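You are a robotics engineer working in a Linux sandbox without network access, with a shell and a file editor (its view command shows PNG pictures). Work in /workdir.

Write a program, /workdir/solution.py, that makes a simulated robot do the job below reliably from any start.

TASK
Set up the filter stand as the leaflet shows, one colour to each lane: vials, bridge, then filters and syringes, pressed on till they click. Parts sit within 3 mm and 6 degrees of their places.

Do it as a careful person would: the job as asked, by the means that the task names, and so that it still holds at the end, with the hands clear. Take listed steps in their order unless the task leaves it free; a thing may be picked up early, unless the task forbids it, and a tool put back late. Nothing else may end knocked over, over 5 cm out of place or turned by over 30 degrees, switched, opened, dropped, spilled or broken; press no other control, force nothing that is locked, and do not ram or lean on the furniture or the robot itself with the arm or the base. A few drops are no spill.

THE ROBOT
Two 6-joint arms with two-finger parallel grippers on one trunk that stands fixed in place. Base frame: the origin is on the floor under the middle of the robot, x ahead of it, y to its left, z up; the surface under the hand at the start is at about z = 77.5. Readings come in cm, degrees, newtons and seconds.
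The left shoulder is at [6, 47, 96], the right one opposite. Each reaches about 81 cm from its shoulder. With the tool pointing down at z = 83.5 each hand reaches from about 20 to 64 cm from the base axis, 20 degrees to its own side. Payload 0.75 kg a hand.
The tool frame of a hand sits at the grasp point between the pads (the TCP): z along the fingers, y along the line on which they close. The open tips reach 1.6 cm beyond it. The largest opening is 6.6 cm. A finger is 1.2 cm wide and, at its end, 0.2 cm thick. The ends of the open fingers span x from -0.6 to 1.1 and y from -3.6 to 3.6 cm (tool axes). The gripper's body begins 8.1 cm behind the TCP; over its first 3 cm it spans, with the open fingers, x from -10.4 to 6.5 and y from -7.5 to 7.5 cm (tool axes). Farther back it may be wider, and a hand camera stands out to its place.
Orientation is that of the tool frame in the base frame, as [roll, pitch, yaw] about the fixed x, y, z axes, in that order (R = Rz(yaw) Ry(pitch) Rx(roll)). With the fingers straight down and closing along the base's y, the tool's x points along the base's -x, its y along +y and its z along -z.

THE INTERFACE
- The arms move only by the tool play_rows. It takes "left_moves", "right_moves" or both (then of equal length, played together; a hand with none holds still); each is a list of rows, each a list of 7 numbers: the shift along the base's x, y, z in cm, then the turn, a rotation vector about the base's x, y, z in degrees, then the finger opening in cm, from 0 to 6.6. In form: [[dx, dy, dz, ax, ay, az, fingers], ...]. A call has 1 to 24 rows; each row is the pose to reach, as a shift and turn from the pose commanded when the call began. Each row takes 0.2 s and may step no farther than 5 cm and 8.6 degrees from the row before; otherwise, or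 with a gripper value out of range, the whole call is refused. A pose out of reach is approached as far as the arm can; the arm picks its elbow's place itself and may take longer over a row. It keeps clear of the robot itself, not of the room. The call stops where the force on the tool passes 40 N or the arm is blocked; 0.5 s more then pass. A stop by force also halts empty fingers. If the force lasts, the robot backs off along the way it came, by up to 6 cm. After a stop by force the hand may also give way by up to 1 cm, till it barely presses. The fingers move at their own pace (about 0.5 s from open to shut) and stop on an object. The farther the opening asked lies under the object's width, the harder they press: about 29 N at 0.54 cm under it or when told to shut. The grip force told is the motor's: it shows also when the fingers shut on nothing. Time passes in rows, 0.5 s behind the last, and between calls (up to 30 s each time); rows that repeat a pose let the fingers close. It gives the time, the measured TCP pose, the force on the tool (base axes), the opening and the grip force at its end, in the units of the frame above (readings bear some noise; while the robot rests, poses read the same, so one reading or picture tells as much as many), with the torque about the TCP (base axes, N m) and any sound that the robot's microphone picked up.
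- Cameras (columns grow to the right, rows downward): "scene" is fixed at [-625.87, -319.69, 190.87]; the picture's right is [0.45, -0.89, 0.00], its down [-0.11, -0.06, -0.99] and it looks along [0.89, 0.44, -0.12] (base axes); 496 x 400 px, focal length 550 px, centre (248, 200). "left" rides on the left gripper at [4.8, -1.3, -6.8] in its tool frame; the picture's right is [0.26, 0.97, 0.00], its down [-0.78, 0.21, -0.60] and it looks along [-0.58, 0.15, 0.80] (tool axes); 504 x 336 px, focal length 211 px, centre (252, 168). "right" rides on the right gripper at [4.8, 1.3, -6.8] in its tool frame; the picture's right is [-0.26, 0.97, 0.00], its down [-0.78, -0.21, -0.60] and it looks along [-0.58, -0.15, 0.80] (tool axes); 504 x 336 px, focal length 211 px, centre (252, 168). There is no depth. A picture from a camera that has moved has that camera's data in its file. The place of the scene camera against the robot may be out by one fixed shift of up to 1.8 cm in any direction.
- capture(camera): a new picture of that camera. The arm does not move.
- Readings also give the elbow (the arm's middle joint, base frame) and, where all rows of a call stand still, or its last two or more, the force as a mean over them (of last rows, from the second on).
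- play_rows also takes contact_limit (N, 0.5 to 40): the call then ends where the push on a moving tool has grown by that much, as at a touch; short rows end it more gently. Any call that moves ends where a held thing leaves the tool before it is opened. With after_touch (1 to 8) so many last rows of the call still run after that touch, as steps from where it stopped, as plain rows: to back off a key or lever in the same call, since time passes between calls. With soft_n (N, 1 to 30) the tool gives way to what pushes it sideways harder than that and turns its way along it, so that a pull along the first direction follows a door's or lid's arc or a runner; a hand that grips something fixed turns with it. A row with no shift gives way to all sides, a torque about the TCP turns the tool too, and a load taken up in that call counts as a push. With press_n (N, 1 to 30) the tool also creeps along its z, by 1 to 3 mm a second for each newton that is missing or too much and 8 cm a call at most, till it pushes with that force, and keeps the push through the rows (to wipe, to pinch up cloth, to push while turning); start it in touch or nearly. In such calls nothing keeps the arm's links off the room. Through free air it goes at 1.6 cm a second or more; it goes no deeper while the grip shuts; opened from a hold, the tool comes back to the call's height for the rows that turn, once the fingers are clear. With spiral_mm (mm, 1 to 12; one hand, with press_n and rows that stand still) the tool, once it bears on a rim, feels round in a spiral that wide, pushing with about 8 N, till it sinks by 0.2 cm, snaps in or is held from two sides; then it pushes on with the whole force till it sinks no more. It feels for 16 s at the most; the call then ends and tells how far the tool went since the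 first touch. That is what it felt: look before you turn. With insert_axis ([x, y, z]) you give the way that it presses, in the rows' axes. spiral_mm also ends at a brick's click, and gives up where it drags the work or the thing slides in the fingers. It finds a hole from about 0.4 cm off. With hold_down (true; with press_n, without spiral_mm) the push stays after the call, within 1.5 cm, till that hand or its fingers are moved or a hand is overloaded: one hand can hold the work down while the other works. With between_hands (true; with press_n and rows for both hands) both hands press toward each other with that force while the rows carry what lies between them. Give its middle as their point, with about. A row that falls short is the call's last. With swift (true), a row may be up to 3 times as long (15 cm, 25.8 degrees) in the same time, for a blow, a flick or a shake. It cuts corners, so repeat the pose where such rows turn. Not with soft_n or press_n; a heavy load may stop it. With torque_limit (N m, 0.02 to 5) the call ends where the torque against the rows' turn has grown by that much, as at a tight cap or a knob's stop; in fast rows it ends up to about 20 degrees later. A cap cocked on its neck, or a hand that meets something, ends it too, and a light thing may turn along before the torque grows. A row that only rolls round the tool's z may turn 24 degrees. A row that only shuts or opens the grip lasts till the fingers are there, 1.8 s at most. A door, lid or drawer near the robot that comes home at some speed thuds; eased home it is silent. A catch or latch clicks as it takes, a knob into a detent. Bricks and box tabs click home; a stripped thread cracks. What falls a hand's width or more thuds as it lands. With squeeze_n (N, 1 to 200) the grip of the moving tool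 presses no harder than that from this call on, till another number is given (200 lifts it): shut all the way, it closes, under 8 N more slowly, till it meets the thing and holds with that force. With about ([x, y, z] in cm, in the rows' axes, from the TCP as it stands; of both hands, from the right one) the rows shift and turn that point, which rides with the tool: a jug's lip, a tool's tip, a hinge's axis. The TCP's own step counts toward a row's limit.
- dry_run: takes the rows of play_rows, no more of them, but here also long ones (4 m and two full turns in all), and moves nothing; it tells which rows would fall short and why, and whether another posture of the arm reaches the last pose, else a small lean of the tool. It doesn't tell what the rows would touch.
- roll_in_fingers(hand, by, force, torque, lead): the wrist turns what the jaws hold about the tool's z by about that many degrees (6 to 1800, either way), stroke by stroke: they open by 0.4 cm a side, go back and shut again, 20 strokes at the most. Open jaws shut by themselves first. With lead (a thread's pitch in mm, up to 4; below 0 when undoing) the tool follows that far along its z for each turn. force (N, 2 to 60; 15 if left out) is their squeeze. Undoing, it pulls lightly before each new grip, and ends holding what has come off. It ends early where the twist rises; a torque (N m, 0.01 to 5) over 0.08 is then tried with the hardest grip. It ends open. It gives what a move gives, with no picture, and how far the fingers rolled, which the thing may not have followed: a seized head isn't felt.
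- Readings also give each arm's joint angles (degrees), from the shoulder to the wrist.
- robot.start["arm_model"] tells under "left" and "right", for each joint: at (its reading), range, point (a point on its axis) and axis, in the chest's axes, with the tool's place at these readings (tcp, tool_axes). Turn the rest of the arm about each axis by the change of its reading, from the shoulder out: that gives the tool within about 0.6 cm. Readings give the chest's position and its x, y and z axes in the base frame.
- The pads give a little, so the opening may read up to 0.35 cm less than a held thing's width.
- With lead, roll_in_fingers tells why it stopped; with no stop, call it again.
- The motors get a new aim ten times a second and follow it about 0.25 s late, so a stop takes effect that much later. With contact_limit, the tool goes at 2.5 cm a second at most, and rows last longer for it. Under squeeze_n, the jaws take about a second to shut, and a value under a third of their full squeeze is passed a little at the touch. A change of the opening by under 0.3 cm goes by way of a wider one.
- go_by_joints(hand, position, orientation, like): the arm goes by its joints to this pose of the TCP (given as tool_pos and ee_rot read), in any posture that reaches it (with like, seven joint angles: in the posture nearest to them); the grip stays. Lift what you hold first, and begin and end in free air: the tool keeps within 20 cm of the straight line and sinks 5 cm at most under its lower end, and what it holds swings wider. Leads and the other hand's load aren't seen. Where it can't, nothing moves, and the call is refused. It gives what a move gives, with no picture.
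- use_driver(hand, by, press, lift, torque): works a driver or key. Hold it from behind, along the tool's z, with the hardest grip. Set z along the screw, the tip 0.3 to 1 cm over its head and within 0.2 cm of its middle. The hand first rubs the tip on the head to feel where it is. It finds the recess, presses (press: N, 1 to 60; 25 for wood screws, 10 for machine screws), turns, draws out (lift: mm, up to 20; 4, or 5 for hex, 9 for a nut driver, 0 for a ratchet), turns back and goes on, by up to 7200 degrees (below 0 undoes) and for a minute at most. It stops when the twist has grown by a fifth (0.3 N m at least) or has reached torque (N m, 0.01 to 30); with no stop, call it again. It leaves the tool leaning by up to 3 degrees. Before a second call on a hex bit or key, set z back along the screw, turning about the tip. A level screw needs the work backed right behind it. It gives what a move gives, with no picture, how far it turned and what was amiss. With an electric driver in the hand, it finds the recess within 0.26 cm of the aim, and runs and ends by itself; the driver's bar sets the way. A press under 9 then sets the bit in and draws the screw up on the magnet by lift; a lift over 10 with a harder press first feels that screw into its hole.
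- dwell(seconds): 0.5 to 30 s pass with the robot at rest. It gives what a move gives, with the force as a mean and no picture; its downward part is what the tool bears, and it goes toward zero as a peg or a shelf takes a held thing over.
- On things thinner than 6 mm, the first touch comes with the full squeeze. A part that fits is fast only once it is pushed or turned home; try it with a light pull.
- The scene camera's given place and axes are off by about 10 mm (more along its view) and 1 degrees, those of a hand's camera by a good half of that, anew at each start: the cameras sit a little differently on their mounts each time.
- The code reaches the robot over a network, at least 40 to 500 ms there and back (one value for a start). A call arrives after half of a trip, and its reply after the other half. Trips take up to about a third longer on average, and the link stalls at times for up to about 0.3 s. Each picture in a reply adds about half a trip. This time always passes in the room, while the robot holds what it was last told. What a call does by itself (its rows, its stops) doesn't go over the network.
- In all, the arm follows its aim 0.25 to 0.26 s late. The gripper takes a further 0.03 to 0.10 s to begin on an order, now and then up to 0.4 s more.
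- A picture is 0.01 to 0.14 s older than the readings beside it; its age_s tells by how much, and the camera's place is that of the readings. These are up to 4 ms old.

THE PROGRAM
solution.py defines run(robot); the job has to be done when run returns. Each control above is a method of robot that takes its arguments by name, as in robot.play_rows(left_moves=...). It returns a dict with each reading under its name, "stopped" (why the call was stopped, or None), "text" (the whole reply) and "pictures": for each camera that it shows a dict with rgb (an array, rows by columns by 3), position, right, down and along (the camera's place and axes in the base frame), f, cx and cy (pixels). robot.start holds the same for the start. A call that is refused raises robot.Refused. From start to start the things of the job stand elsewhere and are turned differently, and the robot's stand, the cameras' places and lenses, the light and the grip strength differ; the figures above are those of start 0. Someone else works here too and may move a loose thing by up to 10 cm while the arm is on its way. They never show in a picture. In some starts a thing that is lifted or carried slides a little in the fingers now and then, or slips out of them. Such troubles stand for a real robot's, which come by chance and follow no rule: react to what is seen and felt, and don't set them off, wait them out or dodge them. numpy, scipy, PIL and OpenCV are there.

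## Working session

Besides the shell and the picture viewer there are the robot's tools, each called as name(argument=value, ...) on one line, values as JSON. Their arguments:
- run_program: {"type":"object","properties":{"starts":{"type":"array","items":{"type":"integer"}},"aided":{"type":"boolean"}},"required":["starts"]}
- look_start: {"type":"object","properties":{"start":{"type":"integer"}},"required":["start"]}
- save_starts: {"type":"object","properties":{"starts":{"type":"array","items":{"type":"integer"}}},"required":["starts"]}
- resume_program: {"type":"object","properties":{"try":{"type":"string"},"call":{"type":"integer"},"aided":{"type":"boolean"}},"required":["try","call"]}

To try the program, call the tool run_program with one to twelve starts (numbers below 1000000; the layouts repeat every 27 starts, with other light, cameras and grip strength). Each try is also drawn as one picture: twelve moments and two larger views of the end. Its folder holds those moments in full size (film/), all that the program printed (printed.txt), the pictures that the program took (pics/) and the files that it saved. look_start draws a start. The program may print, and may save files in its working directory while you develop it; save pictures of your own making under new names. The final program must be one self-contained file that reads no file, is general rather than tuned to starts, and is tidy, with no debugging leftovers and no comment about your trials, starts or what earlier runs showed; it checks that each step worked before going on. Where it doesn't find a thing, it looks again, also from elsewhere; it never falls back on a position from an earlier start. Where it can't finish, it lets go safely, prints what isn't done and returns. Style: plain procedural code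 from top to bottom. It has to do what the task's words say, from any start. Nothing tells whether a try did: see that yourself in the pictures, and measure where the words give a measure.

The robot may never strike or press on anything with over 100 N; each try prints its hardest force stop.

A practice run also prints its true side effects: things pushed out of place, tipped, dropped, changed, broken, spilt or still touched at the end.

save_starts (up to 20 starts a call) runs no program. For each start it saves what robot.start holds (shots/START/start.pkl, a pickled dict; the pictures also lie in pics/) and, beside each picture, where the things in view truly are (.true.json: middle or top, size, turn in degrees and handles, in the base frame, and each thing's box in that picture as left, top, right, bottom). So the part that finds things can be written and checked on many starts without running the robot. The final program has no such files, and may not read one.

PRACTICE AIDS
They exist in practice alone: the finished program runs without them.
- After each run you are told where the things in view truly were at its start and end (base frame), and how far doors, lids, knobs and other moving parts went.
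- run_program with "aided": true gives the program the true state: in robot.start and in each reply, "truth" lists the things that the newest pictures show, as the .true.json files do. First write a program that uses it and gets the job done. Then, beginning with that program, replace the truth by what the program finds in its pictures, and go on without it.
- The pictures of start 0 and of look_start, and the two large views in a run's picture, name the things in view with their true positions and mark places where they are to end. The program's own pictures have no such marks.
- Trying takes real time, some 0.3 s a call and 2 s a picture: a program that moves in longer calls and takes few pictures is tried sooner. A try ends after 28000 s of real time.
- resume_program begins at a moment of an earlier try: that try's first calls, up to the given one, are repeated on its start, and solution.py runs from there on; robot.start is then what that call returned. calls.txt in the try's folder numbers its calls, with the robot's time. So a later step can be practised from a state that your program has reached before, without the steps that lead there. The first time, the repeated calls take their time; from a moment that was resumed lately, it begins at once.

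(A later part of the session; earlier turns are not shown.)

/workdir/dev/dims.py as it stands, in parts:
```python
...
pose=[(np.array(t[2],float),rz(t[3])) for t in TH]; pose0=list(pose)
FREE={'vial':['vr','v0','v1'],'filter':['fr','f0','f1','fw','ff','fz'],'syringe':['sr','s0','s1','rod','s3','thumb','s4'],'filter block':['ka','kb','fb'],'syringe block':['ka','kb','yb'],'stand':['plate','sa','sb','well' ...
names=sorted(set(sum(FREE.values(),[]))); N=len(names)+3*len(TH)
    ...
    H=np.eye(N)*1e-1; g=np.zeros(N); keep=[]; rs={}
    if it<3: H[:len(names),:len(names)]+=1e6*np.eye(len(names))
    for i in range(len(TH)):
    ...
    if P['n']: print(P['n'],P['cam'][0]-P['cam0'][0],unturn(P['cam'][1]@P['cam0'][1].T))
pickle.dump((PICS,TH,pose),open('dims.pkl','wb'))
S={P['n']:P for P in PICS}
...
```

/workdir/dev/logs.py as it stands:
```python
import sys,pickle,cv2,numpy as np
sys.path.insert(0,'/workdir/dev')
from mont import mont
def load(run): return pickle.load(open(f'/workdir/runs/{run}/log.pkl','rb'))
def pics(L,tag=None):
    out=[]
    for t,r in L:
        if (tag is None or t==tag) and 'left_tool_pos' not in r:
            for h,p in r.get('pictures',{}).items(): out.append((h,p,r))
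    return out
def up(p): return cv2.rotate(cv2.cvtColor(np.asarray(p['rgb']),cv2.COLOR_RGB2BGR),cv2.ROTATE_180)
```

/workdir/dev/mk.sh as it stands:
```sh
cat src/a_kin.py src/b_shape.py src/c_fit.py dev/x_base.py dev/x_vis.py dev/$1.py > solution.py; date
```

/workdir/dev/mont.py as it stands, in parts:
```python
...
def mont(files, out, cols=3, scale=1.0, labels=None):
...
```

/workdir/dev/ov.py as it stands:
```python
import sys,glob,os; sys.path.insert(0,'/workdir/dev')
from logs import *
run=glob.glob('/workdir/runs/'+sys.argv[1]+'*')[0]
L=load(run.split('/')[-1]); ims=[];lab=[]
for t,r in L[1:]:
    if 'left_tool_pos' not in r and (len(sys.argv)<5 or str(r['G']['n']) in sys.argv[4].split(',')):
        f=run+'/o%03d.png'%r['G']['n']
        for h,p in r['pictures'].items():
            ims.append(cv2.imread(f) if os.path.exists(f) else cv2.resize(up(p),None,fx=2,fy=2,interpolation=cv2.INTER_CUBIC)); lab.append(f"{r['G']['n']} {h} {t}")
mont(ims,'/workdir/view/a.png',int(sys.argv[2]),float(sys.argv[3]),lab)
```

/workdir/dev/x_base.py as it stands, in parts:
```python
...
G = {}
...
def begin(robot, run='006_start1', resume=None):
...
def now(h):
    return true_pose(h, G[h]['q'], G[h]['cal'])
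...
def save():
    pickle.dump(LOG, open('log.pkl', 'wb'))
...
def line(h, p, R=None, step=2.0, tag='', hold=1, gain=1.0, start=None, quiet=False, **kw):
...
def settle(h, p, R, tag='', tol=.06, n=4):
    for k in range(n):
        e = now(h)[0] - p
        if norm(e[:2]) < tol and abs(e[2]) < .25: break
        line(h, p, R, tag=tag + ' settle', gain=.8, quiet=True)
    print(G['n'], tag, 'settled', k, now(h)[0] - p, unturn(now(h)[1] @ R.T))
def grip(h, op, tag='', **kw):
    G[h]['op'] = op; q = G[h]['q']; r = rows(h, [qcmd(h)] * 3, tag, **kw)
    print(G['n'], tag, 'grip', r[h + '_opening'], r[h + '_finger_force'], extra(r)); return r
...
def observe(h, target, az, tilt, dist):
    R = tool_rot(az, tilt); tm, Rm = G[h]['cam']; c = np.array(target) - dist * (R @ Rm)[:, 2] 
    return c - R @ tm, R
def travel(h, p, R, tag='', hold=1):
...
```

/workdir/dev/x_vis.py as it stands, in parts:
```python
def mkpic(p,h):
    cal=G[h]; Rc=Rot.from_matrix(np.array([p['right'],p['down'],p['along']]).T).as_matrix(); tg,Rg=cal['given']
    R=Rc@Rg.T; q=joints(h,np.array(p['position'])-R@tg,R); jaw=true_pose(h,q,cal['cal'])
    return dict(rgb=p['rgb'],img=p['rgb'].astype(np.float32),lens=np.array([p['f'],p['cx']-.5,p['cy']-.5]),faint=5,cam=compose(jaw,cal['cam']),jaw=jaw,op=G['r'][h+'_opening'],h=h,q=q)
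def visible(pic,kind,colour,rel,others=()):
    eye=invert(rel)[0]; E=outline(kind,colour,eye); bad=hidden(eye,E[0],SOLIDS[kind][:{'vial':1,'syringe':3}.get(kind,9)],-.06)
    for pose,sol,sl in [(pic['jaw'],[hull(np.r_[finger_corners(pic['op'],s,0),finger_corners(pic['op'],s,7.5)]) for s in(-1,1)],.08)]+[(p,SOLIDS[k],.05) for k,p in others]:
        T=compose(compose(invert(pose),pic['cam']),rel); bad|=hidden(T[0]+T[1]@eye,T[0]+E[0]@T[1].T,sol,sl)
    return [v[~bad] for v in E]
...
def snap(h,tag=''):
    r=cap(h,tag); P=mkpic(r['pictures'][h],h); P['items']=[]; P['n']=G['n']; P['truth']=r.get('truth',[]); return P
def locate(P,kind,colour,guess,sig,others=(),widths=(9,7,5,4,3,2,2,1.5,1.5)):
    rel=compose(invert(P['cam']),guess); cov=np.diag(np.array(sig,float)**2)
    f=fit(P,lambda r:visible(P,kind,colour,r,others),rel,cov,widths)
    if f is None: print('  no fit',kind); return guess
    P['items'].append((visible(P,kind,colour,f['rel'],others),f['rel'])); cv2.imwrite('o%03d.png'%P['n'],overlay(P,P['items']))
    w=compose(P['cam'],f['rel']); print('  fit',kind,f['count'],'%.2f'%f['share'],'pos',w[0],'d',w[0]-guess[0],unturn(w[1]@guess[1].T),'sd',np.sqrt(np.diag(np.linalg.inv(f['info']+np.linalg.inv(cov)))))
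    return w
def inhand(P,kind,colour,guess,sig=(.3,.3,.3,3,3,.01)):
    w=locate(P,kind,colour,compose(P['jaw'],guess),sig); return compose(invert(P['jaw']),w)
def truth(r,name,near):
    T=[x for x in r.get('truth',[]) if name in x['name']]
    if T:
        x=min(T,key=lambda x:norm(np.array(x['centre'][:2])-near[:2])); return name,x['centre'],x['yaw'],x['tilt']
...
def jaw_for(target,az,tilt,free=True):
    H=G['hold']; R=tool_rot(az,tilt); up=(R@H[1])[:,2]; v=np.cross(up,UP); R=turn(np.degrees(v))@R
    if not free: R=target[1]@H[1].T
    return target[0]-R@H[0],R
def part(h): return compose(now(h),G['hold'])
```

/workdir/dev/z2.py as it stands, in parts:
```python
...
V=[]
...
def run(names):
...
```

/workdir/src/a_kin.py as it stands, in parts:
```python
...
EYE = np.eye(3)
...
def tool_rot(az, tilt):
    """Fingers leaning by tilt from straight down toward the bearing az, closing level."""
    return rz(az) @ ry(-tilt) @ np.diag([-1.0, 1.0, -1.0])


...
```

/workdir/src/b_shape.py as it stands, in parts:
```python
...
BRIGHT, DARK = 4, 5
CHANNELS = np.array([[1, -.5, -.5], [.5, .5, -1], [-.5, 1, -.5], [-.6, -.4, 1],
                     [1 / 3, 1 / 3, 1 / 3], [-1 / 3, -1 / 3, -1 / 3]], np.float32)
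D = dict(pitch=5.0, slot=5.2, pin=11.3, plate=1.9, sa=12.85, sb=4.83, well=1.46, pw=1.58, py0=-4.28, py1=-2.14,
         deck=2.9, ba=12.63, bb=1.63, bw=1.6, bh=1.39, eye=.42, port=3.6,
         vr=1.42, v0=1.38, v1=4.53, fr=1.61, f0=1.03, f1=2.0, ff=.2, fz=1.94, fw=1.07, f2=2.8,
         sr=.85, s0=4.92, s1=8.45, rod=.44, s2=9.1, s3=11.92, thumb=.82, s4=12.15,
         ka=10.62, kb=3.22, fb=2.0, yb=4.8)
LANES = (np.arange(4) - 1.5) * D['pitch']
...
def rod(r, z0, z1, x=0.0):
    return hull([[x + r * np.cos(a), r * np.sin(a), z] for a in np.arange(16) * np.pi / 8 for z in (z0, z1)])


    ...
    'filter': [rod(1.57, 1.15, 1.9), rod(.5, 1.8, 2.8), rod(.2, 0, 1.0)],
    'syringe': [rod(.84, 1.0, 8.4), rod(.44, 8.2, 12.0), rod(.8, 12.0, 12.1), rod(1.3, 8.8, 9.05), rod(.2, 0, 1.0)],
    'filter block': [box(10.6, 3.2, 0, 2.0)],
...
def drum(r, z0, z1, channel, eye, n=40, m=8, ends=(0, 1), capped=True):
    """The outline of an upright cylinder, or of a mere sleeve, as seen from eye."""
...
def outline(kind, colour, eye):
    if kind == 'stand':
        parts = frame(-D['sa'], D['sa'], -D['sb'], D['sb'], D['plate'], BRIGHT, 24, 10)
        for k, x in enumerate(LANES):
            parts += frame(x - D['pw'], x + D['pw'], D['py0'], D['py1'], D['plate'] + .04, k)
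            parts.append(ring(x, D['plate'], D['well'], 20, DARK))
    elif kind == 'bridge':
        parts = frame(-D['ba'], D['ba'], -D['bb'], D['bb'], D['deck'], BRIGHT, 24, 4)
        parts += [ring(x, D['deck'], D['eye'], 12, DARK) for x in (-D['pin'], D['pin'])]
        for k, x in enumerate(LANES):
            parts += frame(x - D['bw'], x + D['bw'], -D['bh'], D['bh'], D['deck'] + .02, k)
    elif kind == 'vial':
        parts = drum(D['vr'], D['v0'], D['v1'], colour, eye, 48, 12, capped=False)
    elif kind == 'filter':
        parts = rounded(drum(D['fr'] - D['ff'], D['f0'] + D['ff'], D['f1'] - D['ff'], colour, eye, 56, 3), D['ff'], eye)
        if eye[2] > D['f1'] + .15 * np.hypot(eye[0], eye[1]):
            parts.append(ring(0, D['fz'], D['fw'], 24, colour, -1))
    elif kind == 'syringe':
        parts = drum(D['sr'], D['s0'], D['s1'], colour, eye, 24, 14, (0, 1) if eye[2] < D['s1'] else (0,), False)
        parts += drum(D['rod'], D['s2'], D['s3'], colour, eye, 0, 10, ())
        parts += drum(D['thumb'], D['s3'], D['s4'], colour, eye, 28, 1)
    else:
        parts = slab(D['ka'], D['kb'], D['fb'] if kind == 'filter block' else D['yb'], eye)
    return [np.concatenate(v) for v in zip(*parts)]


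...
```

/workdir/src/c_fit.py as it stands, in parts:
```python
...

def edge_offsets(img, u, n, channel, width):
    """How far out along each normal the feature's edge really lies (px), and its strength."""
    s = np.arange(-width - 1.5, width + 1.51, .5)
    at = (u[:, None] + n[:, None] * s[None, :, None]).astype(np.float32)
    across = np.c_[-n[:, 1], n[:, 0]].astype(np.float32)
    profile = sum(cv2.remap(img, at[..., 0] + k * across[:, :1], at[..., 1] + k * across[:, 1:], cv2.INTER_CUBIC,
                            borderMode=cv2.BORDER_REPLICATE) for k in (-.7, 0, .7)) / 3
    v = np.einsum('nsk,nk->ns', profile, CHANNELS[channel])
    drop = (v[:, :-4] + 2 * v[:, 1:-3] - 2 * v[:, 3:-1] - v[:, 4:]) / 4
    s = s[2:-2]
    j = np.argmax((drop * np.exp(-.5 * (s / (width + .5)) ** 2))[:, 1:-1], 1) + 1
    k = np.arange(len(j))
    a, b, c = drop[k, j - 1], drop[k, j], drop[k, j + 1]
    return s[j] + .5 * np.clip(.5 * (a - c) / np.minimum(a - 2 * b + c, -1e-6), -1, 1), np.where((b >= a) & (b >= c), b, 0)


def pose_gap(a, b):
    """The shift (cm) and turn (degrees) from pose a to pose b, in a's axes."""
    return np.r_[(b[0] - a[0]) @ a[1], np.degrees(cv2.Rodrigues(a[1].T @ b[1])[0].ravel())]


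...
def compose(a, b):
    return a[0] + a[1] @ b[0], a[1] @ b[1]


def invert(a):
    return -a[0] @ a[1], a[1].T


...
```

View /workdir/view/a.png

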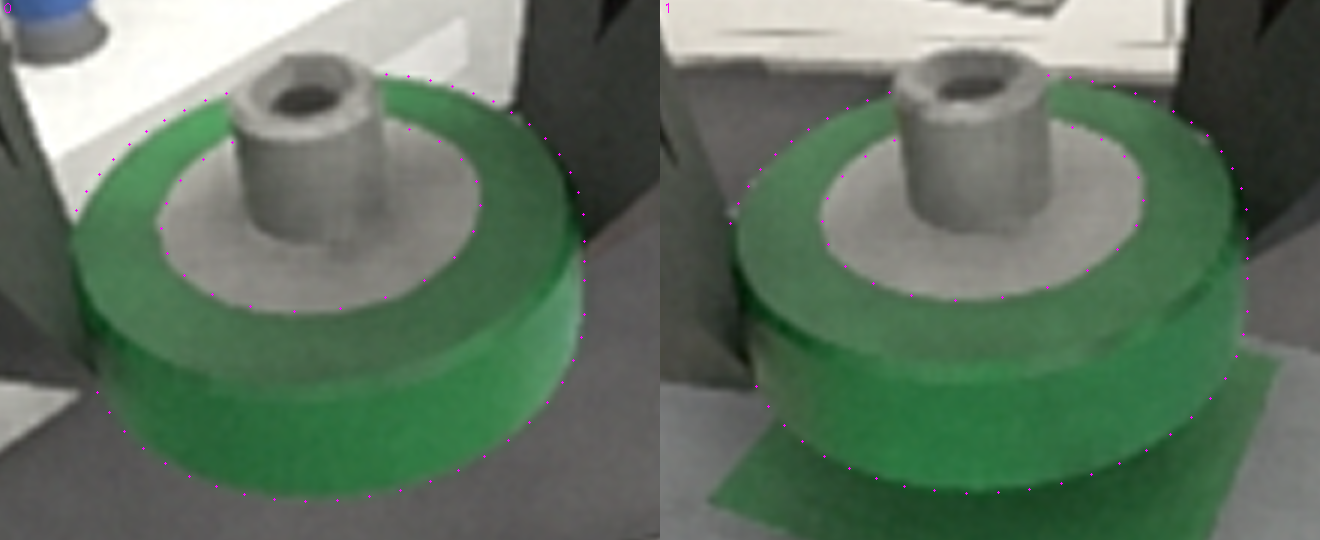

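```bash
cd /workdir/dev && sed -e '/^run(\[.f0/,$d' z2.py > z3.py && cat >> z3.py <<'EOF'
def srgb(x): return np.where(x<.04045,x/12.92,((x+.055)/1.055)**2.4)
for name,fn in (('1.6',lambda x:x**1.6),('2.2',lambda x:x**2.2),('srgb',srgb),('2.8',lambda x:x**2.8)):
    for v in V: v[0]['img']=(400*fn(v[0]['rgb']/255.)).astype(np.float32)
    print(name); o=run(['f0','fw','ff','fz','bo','bi'])
P=V[-4][0]; im=P['rgb'][::-1,::-1]
print(im[165+12:165+24,205+25]); print(im[165+76:165+88,205+52]); print(im[165+36,205+20:205+32])
EOF
python3 z3.py
```

```text
30
1.6
{'f0': 0.928, 'fw': 1.035, 'ff': 0.139, 'fz': 1.857, 'bo': -0.191, 'bi': 0.073} [0.013 0.004 0.013 0.007 0.033 0.057] med 0.15488756833214673 [0.15, 0.26, 0.2, 0.18]
  shift [-0.    -0.001 -0.056  0.008 -0.01  -0.   ]
    [ 1.003 -0.004  2.408] [-0.423  0.009 -0.906]
    [ 1.02  -0.022  2.441] [-0.427  0.013 -0.904]
    [1.047 0.002 2.406] [-0.437  0.005 -0.9  ]
    [1.091 0.031 2.319] [-0.475 -0.022 -0.88 ]
2.2
{'f0': 0.983, 'fw': 1.036, 'ff': 0.088, 'fz': 1.899, 'bo': 0.119, 'bi': 0.507} [0.013 0.004 0.012 0.007 0.031 0.056] med 0.13963329046964645 [0.14, 0.3, 0.28, 0.14]
  shift [ 0.002 -0.003 -0.099 -0.018 -0.018 -0.   ]
    [ 0.965 -0.021  2.494] [-0.412  0.016 -0.911]
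    [ 1.013 -0.017  2.537] [-0.43   0.005 -0.903]
    [ 1.012 -0.029  2.525] [-0.429  0.016 -0.903]
    [1.057 0.013 2.442] [-0.472 -0.02  -0.881]
srgb
{'f0': 0.992, 'fw': 1.041, 'ff': 0.08, 'fz': 1.903, 'bo': 0.158, 'bi': 0.574} [0.013 0.004 0.013 0.007 0.031 0.057] med 0.15158793171770332 [0.14, 0.32, 0.33, 0.17]
  shift [ 0.002 -0.003 -0.104 -0.015 -0.013 -0.   ]
    [ 0.962 -0.021  2.505] [-0.411  0.016 -0.911]
    [ 0.999 -0.037  2.555] [-0.425  0.015 -0.905]
    [ 1.018 -0.027  2.523] [-0.432  0.017 -0.902]
    [1.056 0.012 2.453] [-0.471 -0.022 -0.882]
2.8
{'f0': 1.044, 'fw': 1.045, 'ff': 0.034, 'fz': 1.937, 'bo': 0.432, 'bi': 0.792} [0.015 0.006 0.014 0.007 0.033 0.075] med 0.14356354323112783 [0.16, 0.26, 0.3, 0.15]
  shift [ 0.001 -0.001 -0.133 -0.038 -0.009  0.   ]
    [ 0.961 -0.03   2.546] [-0.414  0.021 -0.91 ]
    [ 0.962 -0.084  2.627] [-0.411  0.039 -0.911]
    [ 1.021 -0.064  2.552] [-0.434  0.042 -0.9  ]
    [1.024 0.006 2.56 ] [-0.467 -0.023 -0.884]
[[255 255 252]
 [254 253 250]
 [253 253 250]
 [253 254 249]
 [255 255 252]
 [235 236 227]
 [202 202 194]
 [204 203 194]
 [203 208 195]
 [169 187 164]
 [108 144 109]
 [ 74 127  82]]
[[27 89 42]
 [27 89 42]
 [28 89 42]
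 [29 90 44]
 [29 89 44]
 [32 87 46]
 [45 85 54]
 [62 81 63]
 [72 75 70]
 [74 72 72]
 [78 75 74]
 [76 75 74]]
[[ 60 106  65]
 [ 58 104  63]
 [ 57 103  62]
 [ 56 102  62]
 [ 59 100  62]
 [ 73 104  73]
 [118 134 114]
 [136 139 127]
 [130 128 121]
 [127 124 117]
 [125 123 117]
 [122 120 114]]
```

```bash
cd /workdir/dev && sed -i "s|img=p\['rgb'\].astype(np.float32)|img=p['rgb'].astype(np.float32)**2/160|" v_base.py x_vis.py && sed -i "s/fr=1.61, f0=1.03, f1=2.0, ff=.2, fz=1.94, fw=1.07/fr=1.65, f0=1.0, f1=1.9, ff=.09, fz=1.9, fw=1.03/" ../src/b_shape.py && sed -i "s/pickle.dump((PICS,TH,pose),open('dims.pkl','wb'))//" dims.py && sed -i "s/'filter':\['fr','f0','f1','fw','ff','fz'\]/'filter':['fr','f0','f1','fw','fz']/; s/'stand':\['plate','sa','sb','well'\]/'stand':['plate','sa','sb','well','pw','py0','py1']/; s/'eye','bh'\]/'eye','bh','bw']/" dims.py && time python3 dims.py
```

```text
{'vial': (2714, 0.146), 'stand': (6947, 0.133), 'bridge': (2949, 0.084), 'filter': (1432, 0.117), 'filter block': (383, 0.082), 'syringe': (1619, 0.124), 'syringe block': (343, 0.064)}
{'ba': 12.618, 'bb': 1.613, 'bh': 1.424, 'bw': 1.63, 'deck': 2.713, 'eye': 0.433, 'f0': 0.848, 'f1': 1.797, 'fb': 1.897, 'fr': 1.65, 'fw': 1.008, 'fz': 1.789, 'ka': 10.616, 'kb': 3.205, 'plate': 1.761, 'pw': 1.622, 'py0': -4.324, 'py1': -2.072, 'rod': 0.558, 's0': 4.728, 's1': 8.371, 's3': 11.729, 's4': 12.031, 'sa': 12.826, 'sb': 4.818, 'sr': 0.885, 'thumb': 0.917, 'v0': 1.117, 'v1': 4.435, 'vr': 1.421, 'well': 1.484, 'yb': 4.669}
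vial [0.046 0.051]; vial [0.042 0.008]; vial [0.    0.094]; filter [0.03  0.035]; filter [-0.029  0.007]; filter [ 0.006 -0.028]; filter [-0.067 -0.052]; syringe [ 0.02  -0.002]; syringe [-0.031 -0.024]; syringe [ 0.017 -0.053]; syringe [0.026 0.012]; filter block [-0.057  0.028]; syringe block [-0.053 -0.026]; stand [0.052 0.007]; bridge [ 0.066 -0.009]; 
3 [-0.104 -0.12  -0.422] [-0.067 -0.644  0.339]
5 [-0.036 -0.094 -0.457] [-0.109 -0.702  0.349]
7 [-0.079 -0.068 -0.383] [-0.105 -0.654  0.339]
9 [ 0.031 -0.066 -0.473] [-0.071 -0.703  0.366]
11 [ 0.086 -0.092 -0.459] [-0.04  -0.646  0.373]
13 [-0.005 -0.079 -0.439] [-0.096 -0.634  0.361]
15 [ 0.05  -0.139 -0.562] [ 0.226 -0.723  0.446]
17 [ 0.002 -0.021 -0.368] [-0.146 -0.63   0.304]
19 [ 0.01  -0.01  -0.309] [-0.005 -0.603  0.351]
21 [ 0.014 -0.058 -0.276] [ 0.073 -0.486  0.304]
30 [-0.119 -0.074 -0.424] [-0.189 -0.504  0.152]
32 [-0.125 -0.094 -0.409] [-0.075 -0.51   0.109]
34 [-0.15  -0.085 -0.392] [-0.118 -0.561  0.173]
36 [-0.205 -0.036 -0.413] [-0.392 -0.272  0.134]
38 [-0.179  0.024 -0.4  ] [-0.627 -0.219 -0.042]
real	0m32.924s
user	1m4.240s
sys	0m0.226s
```

```bash
cd /workdir && cat > dev/x8.py <<'EOF'
def run(robot):
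    begin(robot,resume=('012_start5',98))
    try:
        h='right'; B=G['B']; up=lambda S,z,x=2.5,y=0:(S[0]+S[1]@[x,y,z],S[1])
        r=grip(h,4.3); p,R=now(h); r=line(h,p-1*R[:,2]+[0,0,4],R); print(truth(r,'filter',p)); snap('left','side')
        P=snap(h,'after'); F=locate(P,'filter',2,up(B,2.95),(.3,.3,.3,1,1,.01)); B=locate(P,'bridge',0,B,(.2,.2,.2,.3,.3,.5),[('filter',F)]); print(compose(invert(B),F)[0])
        line(h,p-5*R[:,2]+[0,0,10],R)
        travel(h,[40,-28,102],tool_rot(0,45))
        S=(np.array([54.3,-30.4,78.3]),EYE)
        R=tool_rot(0,50); G[h]['op']=3.6; at=lambda S:S[0]+[0,0,5.7]-R@[.25,0,.3]; p=at(S)
        travel(h,p+[-5,0,5],R); line(h,p+[-3.5,0,1.5],R,hold=2)
        P=snap(h,'pre'); S=locate(P,'syringe',2,S,(.3,.3,.2,.3,.3,.01)); p=at(S)
        line(h,p+[-1,0,.3],R,1.); line(h,p,R,.5); settle(h,p,R,'',.1,3); snap(h,'at')
        r=grip(h,0.); print(truth(r,'syringe',p)); G['hold']=compose(invert(now(h)),S); p=now(h)[0]
        line(h,p+[0,0,4.5],R,.5,tag='lift'); r=line(h,p+[0,0,8],R,tag='lift',hold=2);print(truth(r,'syringe',p)); P=snap(h,'held'); G['hold']=inhand(P,'syringe',2,G['hold'])
        line(h,p+[-3,0,16],R)
        F=up(B,2.95+2.8)
        p,R=jaw_for((F[0]+[-6,-5,3],F[1]),25,50); travel(h,p,R,hold=2)
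        P=snap(h,'look'); G['hold']=inhand(P,'syringe',2,G['hold']); F=locate(P,'filter',2,up(B,2.95),(.3,.3,.3,.5,.5,.01),[('syringe',part(h))]); B=locate(P,'bridge',0,B,(.3,.3,.3,.4,.4,1),[('syringe',part(h)),('filter',F)])
        p,R=jaw_for(up(F,3.6,0),25,50); line(h,p+[0,0,2],R); line(h,p,R,hold=2)
        P=snap(h,'hover'); G['hold']=inhand(P,'syringe',2,G['hold']); F=locate(P,'filter',2,F,(.3,.3,.3,.5,.5,.01),[('syringe',part(h))]); G['B']=B; G['F']=F
        snap('left','side')
        a,A=observe('left',F[0]+[0,0,5],-50,55,14); line('left',a,A,hold=2); snap('left','side')
    finally:
        save()
EOF
sh dev/mk.sh x8
```

```text
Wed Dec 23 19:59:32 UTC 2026
```

resume_program(try="012_start5", call=98, aided=true)

```text
start 5: the program ran to its end; ended at 165 s after 26 calls; force stops 0; side effects: fs syringe green is still touched; picture: runs/014_start5/film.png
truly, at the start (base frame, cm): filter stand middle [45.5, -2.0, 82.5], turned -97.0 degrees; port bridge middle [32.3, -7.4, 79.3], turned -90.0 degrees; collecting vial middle [52.8, 30.3, 80.3], turned -63.0 degrees; collecting vial middle [34.7, 14.3, 80.3], turned -115.0 degrees; disc filter middle [37.8, -32.5, 79.9], turned -127.0 degrees; sample syringe middle [52.3, -45.8, 84.4], turned -97.0 degrees; disc filter middle [31.6, -40.9, 79.9], turned -127.0 degrees; sample syringe middle [52.9, -40.7, 84.4], turned -97.0 degrees; disc filter middle [40.9, -28.4, 79.9], turned -127.0 degrees; sample syringe middle [54.3, -30.4, 84.4], turned -97.0 degrees; disc filter middle [34.7, -36.7, 79.9], turned -127.0 degrees; sample syringe middle [53.6, -35.5, 84.4], turned -97.0 degrees; filter block middle [36.2, -34.6, 78.5], turned -127.0 degrees; vial tray middle [44.0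, 22.0, 78.1], turned -90.0 degrees; syringe block middle [53.3, -38.1, 79.9], turned -97.0 degrees
truly, at the end (base frame, cm): filter stand middle [45.5, -2.0, 82.5], turned -97.0 degrees; port bridge middle [45.5, -2.0, 86.4], turned -97.0 degrees; collecting vial middle [59.8, 29.9, 80.3], turned 113.0 degrees; collecting vial middle [56.7, 24.0, 80.3], turned -174.0 degrees; collecting vial middle [44.5, -9.5, 81.0], turned -112.0 degrees; disc filter middle [37.8, -32.6, 79.9], turned -127.0 degrees; sample syringe middle [52.3, -45.8, 84.4], turned -97.0 degrees; disc filter middle [31.6, -40.9, 79.9], turned -127.0 degrees; sample syringe middle [53.0, -40.7, 84.4], turned -97.0 degrees; disc filter middle [45.2, -4.5, 88.9], turned -55.0 degrees; sample syringe middle [45.7, -4.4, 96.7], turned -73.0 degrees; disc filter middle [34.7, -36.7, 79.9], turned -127.0 degrees; sample syringe middle [53.6, -35.5, 84.4], turned -97.0 degrees; vial tray middle [44.0, 22.0, 78.1], turned -90.0 degrees; filter leaflet middle [76.2, 5.6, 90.8], turned -83.0 degrees; filter block middle [36.3, -34.6, 78.5], turned -127.0 degrees
[-0.19  0.06  0.11] [0.33 0.15 0.08] q-qc [-0.11  2.41  1.08  0.05 -0.4   0.31] F [4.9, 4.2, -1.6] []
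104  travel 7 t 142.5 real 1.4 q-qc [ 0.41  1.93 -0.27  0.54  0.44 -0.12] q [ 47.03 -10.24 122.18 -51.9   43.6   73.41] []
105  travel 5 t 144.2 real 1.2 q-qc [ 0.31 -0.04  0.25 -0.01  0.35  0.11] q [  33.93   11.52  125.03 -101.51   23.36  119.23] []
106  t 145.8 err [-0.06  0.17 -0.11] [0.16 0.16 0.01] q-qc [ 0.42  0.15  0.71  0.46 -0.09 -0.16] F [-6.6, -2.8, 4.3] []
  fit syringe 46 0.47 pos [ 54.24 -30.45  78.61] d [-0.06 -0.05  0.31] [ 0.45 -0.07  0.  ] sd [0.05 0.02 0.01 0.15 0.28 0.01]
108  t 147.4 err [-0.03  0.03 -0.12] [ 0.06 -0.04  0.01] q-qc [ 0.24  0.18  0.88 -0.36  0.34  0.97] F [-7.9, -2.8, 2.8] []
109  t 148.8 err [-0.1   0.07 -0.1 ] [0.17 0.39 0.05] q-qc [ 0.23  0.04  0.8   0.37 -0.09 -0.21] F [-9.3, -4.5, 3.5] []
110  settled 1 [ 0.   -0.02 -0.09] [ 0.3   0.29 -0.1 ]
112  grip 1.54 32.7 []
('syringe', [54.4, -30.3, 84.4], -97.0, 1)
113 lift t 153.9 err [ 0.05  0.   -0.07] [ 0.37  0.24 -0.06] q-qc [ 0.03  2.24  0.64  0.26 -0.12 -0.03] F [0.0, 0.9, -5.6] []
114 lift t 155.3 err [ 0.06 -0.   -0.14] [ 0.3   0.19 -0.16] q-qc [-0.31  2.36  0.68  0.01 -0.43  0.31] F [2.4, 0.2, -6.3] []
('syringe', [54.5, -30.4, 92.3], -97.0, 1)
  fit syringe 14 0.18 pos [ 54.28 -30.48  86.52] d [ 0.02 -0.05  0.07] [-0.37  0.07  0.  ] sd [0.24 0.1  0.06 0.6  1.64 0.01]
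116  t 157.3 err [ 0.05 -0.03 -0.09] [ 0.07  0.02 -0.06] q-qc [-0.28  2.08  0.82 -0.36 -0.39  0.44] F [2.3, -1.2, -7.4] []
117  travel 6 t 159.5 real 2.2 q-qc [-0.06  0.36  0.31  0.4  -0.07 -0.32] q [ 60.81   7.18 108.08 -60.79  30.93  75.12] []
  fit syringe 6 0.07 pos [39.23 -9.48 93.85] d [ 0.02 -0.1   0.  ] [-0.49 -0.21 -0.  ] sd [0.28 0.16 0.14 1.03 2.71 0.01]
  fit filter 44 0.96 pos [45.51 -4.39 87.22] d [ 0.28  0.02 -0.26] [-0.02  0.14 -0.  ] sd [0.06 0.09 0.07 0.39 0.39 0.01]
  fit bridge 26 0.48 pos [45.53 -2.05 84.43] d [-0.02 -0.11 -0.09] [0.04 0.02 0.  ] sd [0.14 0.14 0.13 0.4  0.34 0.41]
119  t 161.5 err [ 0.13 -0.08  0.19] [ 0.1  -0.2  -0.46] q-qc [ 0.17  0.16  0.59 -0.61  0.1   0.74] F [-9.3, -15.2, 1.5] []
120  t 162.9 err [ 0.29 -0.14  1.08] [ 2.03 -0.39 -1.11] q-qc [-0.25 -0.75 -0.16 -0.28 -0.01  1.62] F [-2.3, -4.6, 12.3] []
  fit syringe 9 0.11 pos [45.84 -4.35 91.89] d [ 0.   -0.07  0.  ] [-0.25 -0.17 -0.01] sd [0.28 0.14 0.1  1.12 2.01 0.01]
  no fit filter
123  t 164.6 err [0.   0.11 0.24] [-0.37  0.59 -0.69] q-qc [-0.73  0.93  0.95  4.58 -1.67 -4.72] F [2.3, -3.5, -3.0] []
```

```bash
cd /workdir && python3 dev/ov.py 014 2 0.7 107,115,118,121,122,124; head -12 runs/014_start5/printed.txt
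```

```text
99  grip 4.35 0.0 []
100  t 138.1 err [-0.1   0.01 -0.13] [ 0.1   0.23 -0.03] q-qc [-0.19  2.79  1.05 -0.02 -0.41  0.27] F [2.2, 0.6, -7.8] []
('filter', [45.2, -4.5, 88.9], -55.0, 0)
  fit filter 72 0.87 pos [45.26 -4.44 87.51] d [ 0.01  0.04 -0.01] [-0.3   0.65 -0.  ] sd [0.02 0.03 0.03 0.56 0.61 0.01]
  fit bridge 59 0.66 pos [45.55 -1.94 84.52] d [-0.02  0.07 -0.04] [-0.1  -0.01 -0.07] sd [0.02 0.02 0.02 0.27 0.21 0.14]
[2.53 0.03 2.97]
103  t 140.3 err [-0.19  0.06  0.11] [0.33 0.15 0.08] q-qc [-0.11  2.41  1.08  0.05 -0.4   0.31] F [4.9, 4.2, -1.6] []
104  travel 7 t 142.5 real 1.4 q-qc [ 0.41  1.93 -0.27  0.54  0.44 -0.12] q [ 47.03 -10.24 122.18 -51.9   43.6   73.41] []
105  travel 5 t 144.2 real 1.2 q-qc [ 0.31 -0.04  0.25 -0.01  0.35  0.11] q [  33.93   11.52  125.03 -101.51   23.36  119.23] []
106  t 145.8 err [-0.06  0.17 -0.11] [0.16 0.16 0.01] q-qc [ 0.42  0.15  0.71  0.46 -0.09 -0.16] F [-6.6, -2.8, 4.3] []
  fit syringe 46 0.47 pos [ 54.24 -30.45  78.61] d [-0.06 -0.05  0.31] [ 0.45 -0.07  0.  ] sd [0.05 0.02 0.01 0.15 0.28 0.01]
108  t 147.4 err [-0.03  0.03 -0.12] [ 0.06 -0.04  0.01] q-qc [ 0.24  0.18  0.88 -0.36  0.34  0.97] F [-7.9, -2.8, 2.8] []
```

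View /workdir/view/a.png

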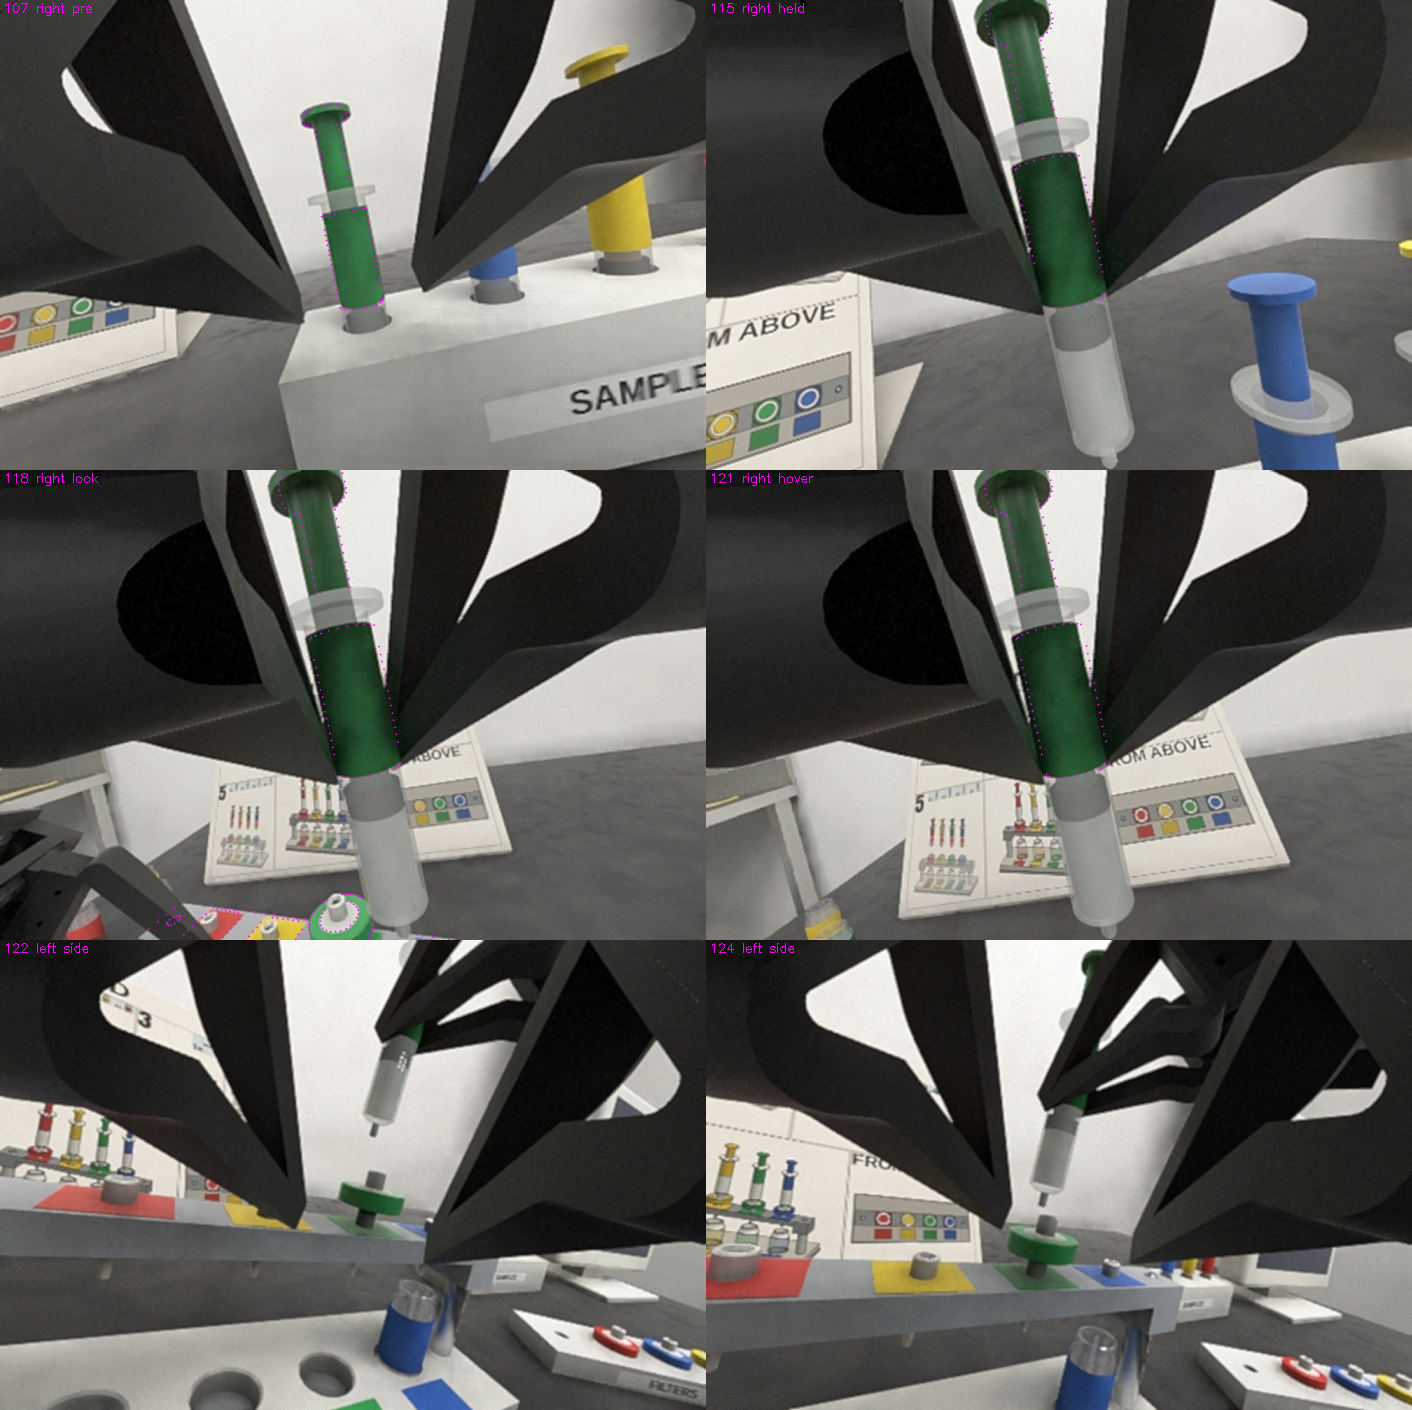

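```bash
cd /workdir && cat > dev/z1.py <<'EOF'
from v_base import *
L=load('014_start5'); S={r['G']['n']:r for t,r in L if 'left_tool_pos' not in r}
ims=[]
for n,h,c in ((115,'right',(170,0,330,170)),(115,'right',(200,166,360,336)),(121,'right',(200,166,360,336)),(124,'left',(190,70,350,240))):
    im=up(S[n]['pictures'][h])[c[1]:c[3],c[0]:c[2]]; ims.append(cv2.resize((255*(im/255.)**.7).astype(np.uint8),None,fx=4,fy=4,interpolation=cv2.INTER_CUBIC))
mont(ims,'/workdir/view/a.png',2)
EOF
cd dev && python3 z1.py
```

```text
(no output)
```

View /workdir/view/a.png

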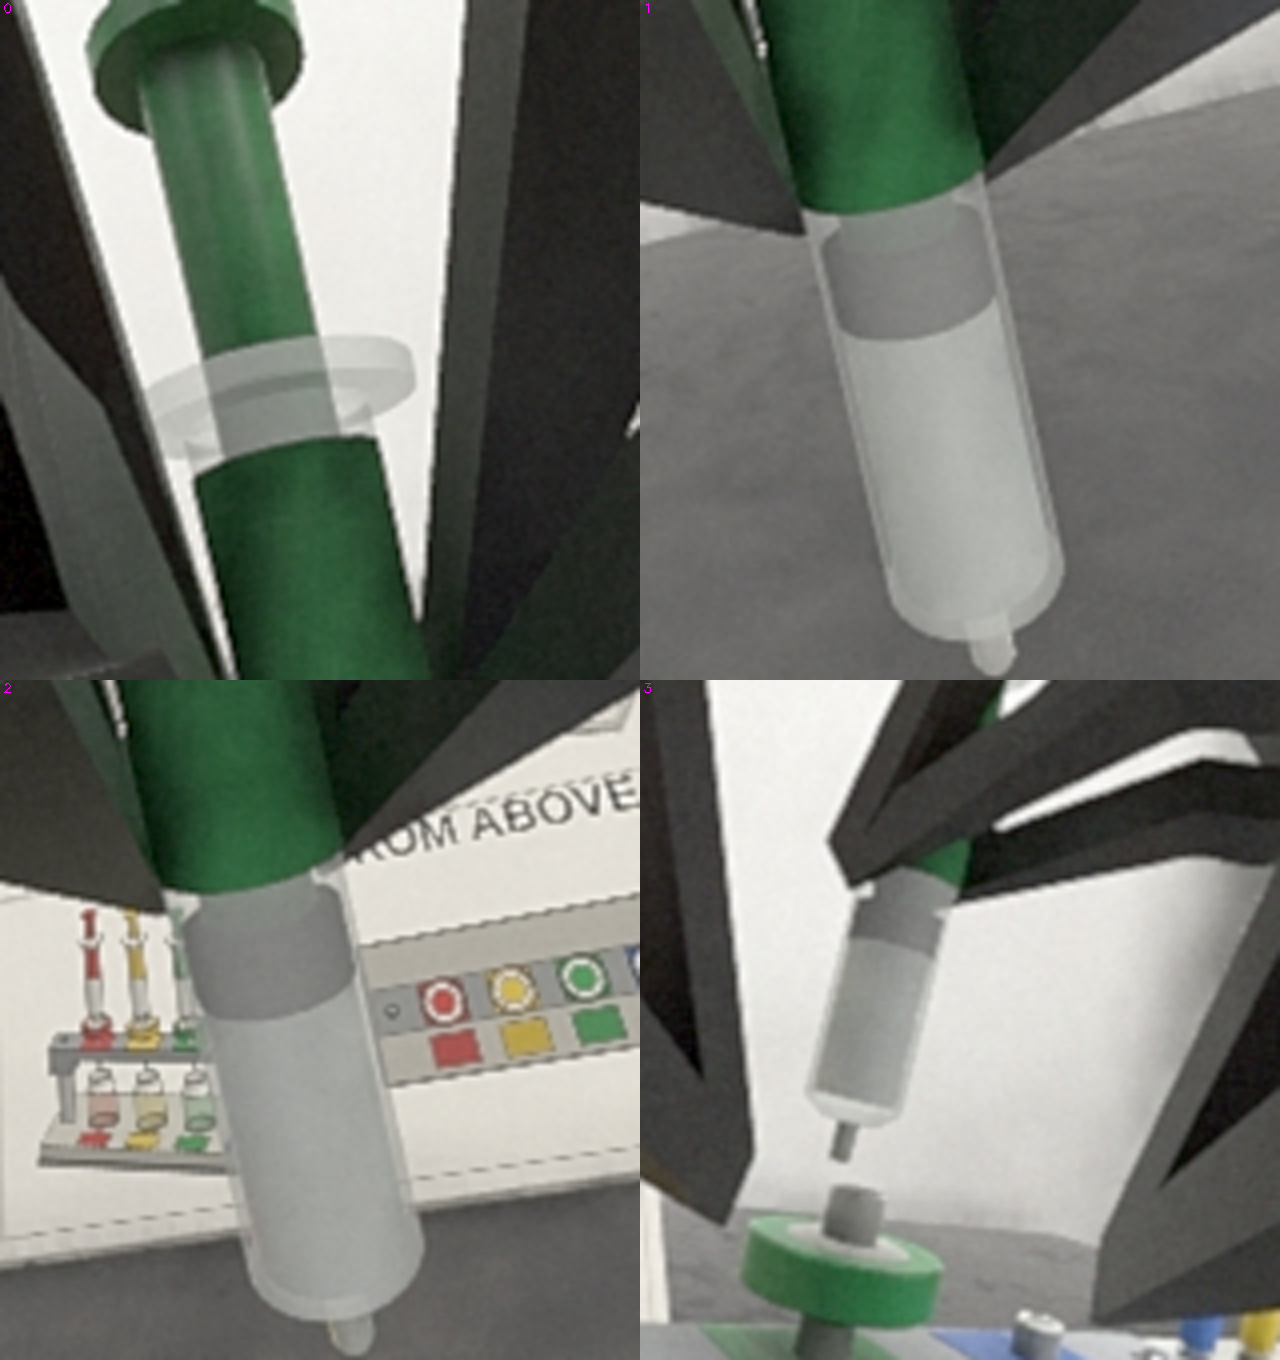

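```bash
cd /workdir && python3 - <<'EOF'
import re
s=open('src/c_fit.py').read()
a=s.index('def edge_offsets'); b=s.index('def pose_gap')
s=s[:a]+'''def peak(values, weights):
    """Where each row has its weighted maximum, between the samples, and how high that is."""
    j = np.argmax((values * weights)[:, 1:-1], 1) + 1
    k = np.arange(len(j))
    a, b, c = values[k, j - 1], values[k, j], values[k, j + 1]
    return j + np.clip(.5 * (a - c) / np.minimum(a - 2 * b + c, -1e-6), -1, 1), np.where((b >= a) & (b >= c), b, 0)


def edge_offsets(img, u, n, channel, width):
    """How far out along each normal the feature's edge really lies (px), and its strength."""
    s = np.arange(-width - 3, width + 3.01, .5)
    at = (u[:, None] + n[:, None] * s[None, :, None]).astype(np.float32)
    across = np.c_[-n[:, 1], n[:, 0]].astype(np.float32)
    profile = sum(cv2.remap(img, at[..., 0] + k * across[:, :1], at[..., 1] + k * across[:, 1:], cv2.INTER_CUBIC,
                            borderMode=cv2.BORDER_REPLICATE) for k in (-.7, 0, .7)) / 3
    coded, linear = (v[:, :-4] + 2 * v[:, 1:-3] - 2 * v[:, 3:-1] - v[:, 4:] for v in (profile / 4, profile ** 2))
    s = s[2:-2]
    drop = np.einsum('nsk,nk->ns', coded, CHANNELS[channel])
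    j, strength = peak(drop, np.exp(-.5 * (s / (width + .5)) ** 2) * (abs(s) <= width + .01))
    near = abs(np.arange(len(s)) - j[:, None]) <= 2.5
    step = (linear * near[..., None]).sum(1)
    exact, height = peak(np.einsum('nsk,nk->ns', linear, step), near)
    return s[0] + .5 * np.where(height > 0, exact, j), strength


'''+s[b:]
open('src/c_fit.py','w').write(s)
s=open('src/b_shape.py').read()
s=s.replace("""        parts += drum(D['thumb'], D['s3'], D['s4'], colour, eye, 28, 1)
""","""        parts += drum(D['thumb'], D['s3'], D['s4'], colour, eye, 28, 1)
        parts += drum(D['pr'], D['p0'], 4.5, DARK, eye, 20, 0, (0,), False)
        parts += drum(D['br'], D['b0'], 4.5, BRIGHT, eye, 24, 12, (0,), False)
        parts += drum(D['tr'], D['t0'], .7, BRIGHT, eye, 10, 3, (0,), False)
""").replace("ka=10.62","pr=.72, p0=3.8, br=.85, b0=1.1, tr=.19, t0=0., ka=10.62")
s=s.replace("'syringe': [rod(.84, 1.0, 8.4), rod(.44, 8.2, 12.0), rod(.8, 12.0, 12.1), rod(1.3, 8.8, 9.05), rod(.2, 0, 1.0)],","'syringe': [rod(.84, 4.9, 8.4), rod(.44, 8.2, 12.0), rod(.8, 12.0, 12.1), rod(.7, 1.2, 3.7), rod(1.3, 8.8, 9.05), rod(.84, 1.1, 4.9), rod(.2, 0, 1.0)],")
open('src/b_shape.py','w').write(s)
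EOF
cd dev && sed -i "s|img=p\['rgb'\].astype(np.float32)\*\*2/160|img=p['rgb'].astype(np.float32)|; s/'syringe':3/'syringe':4/" v_base.py x_vis.py && sed -i "s/'syringe':\['sr','s0','s1','rod','s3','thumb','s4'\]/'syringe':['sr','s0','s1','rod','s3','thumb','s4']/; s/if it<3: H\[:len(names),:len(names)\]+=1e6\*np.eye(len(names))/H[names.index('plate'),names.index('plate')]+=1e9\n    if it<3: H[:len(names),:len(names)]+=1e6*np.eye(len(names))/; s/^S={P/pickle.dump(([{k:v for k,v in P.items() if k not in('img','items')} for P in PICS],TH,pose),open('dims.pkl','wb'))\nS={P/" dims.py && time python3 dims.py | head -3; rm ba.pkl
```

```text
{'vial': (2562, 0.114), 'stand': (6639, 0.118), 'bridge': (2752, 0.081), 'filter': (1130, 0.107), 'filter block': (309, 0.102), 'syringe': (1083, 0.112), 'syringe block': (340, 0.125)}
{'ba': 12.62, 'bb': 1.611, 'bh': 1.408, 'bw': 1.611, 'deck': 2.836, 'eye': 0.434, 'f0': 0.999, 'f1': 1.895, 'fb': 2.005, 'fr': 1.638, 'fw': 1.046, 'fz': 1.903, 'ka': 10.633, 'kb': 3.161, 'plate': 1.9, 'pw': 1.597, 'py0': -4.305, 'py1': -2.107, 'rod': 0.535, 's0': 4.868, 's1': 8.453, 's3': 11.875, 's4': 12.104, 'sa': 12.825, 'sb': 4.817, 'sr': 0.875, 'thumb': 0.935, 'v0': 1.328, 'v1': 4.515, 'vr': 1.422, 'well': 1.491, 'yb': 4.771}
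vial [0.038 0.058]; vial [0.038 0.015]; vial [-0.007  0.105]; filter [0.034 0.039]; filter [-0.037  0.01 ]; filter [-0.009 -0.019]; filter [-0.078 -0.052]; syringe [ 0.03  -0.011]; syringe [-0.029 -0.035]; syringe [-0.032 -0.058]; syringe [0.001 0.014]; filter block [-0.01   0.024]; syringe block [ 0.017 -0.049]; stand [0.052 0.015]; bridge [0.069 0.   ]; 
real	0m38.976s
user	1m14.249s
sys	0m0.229s
```

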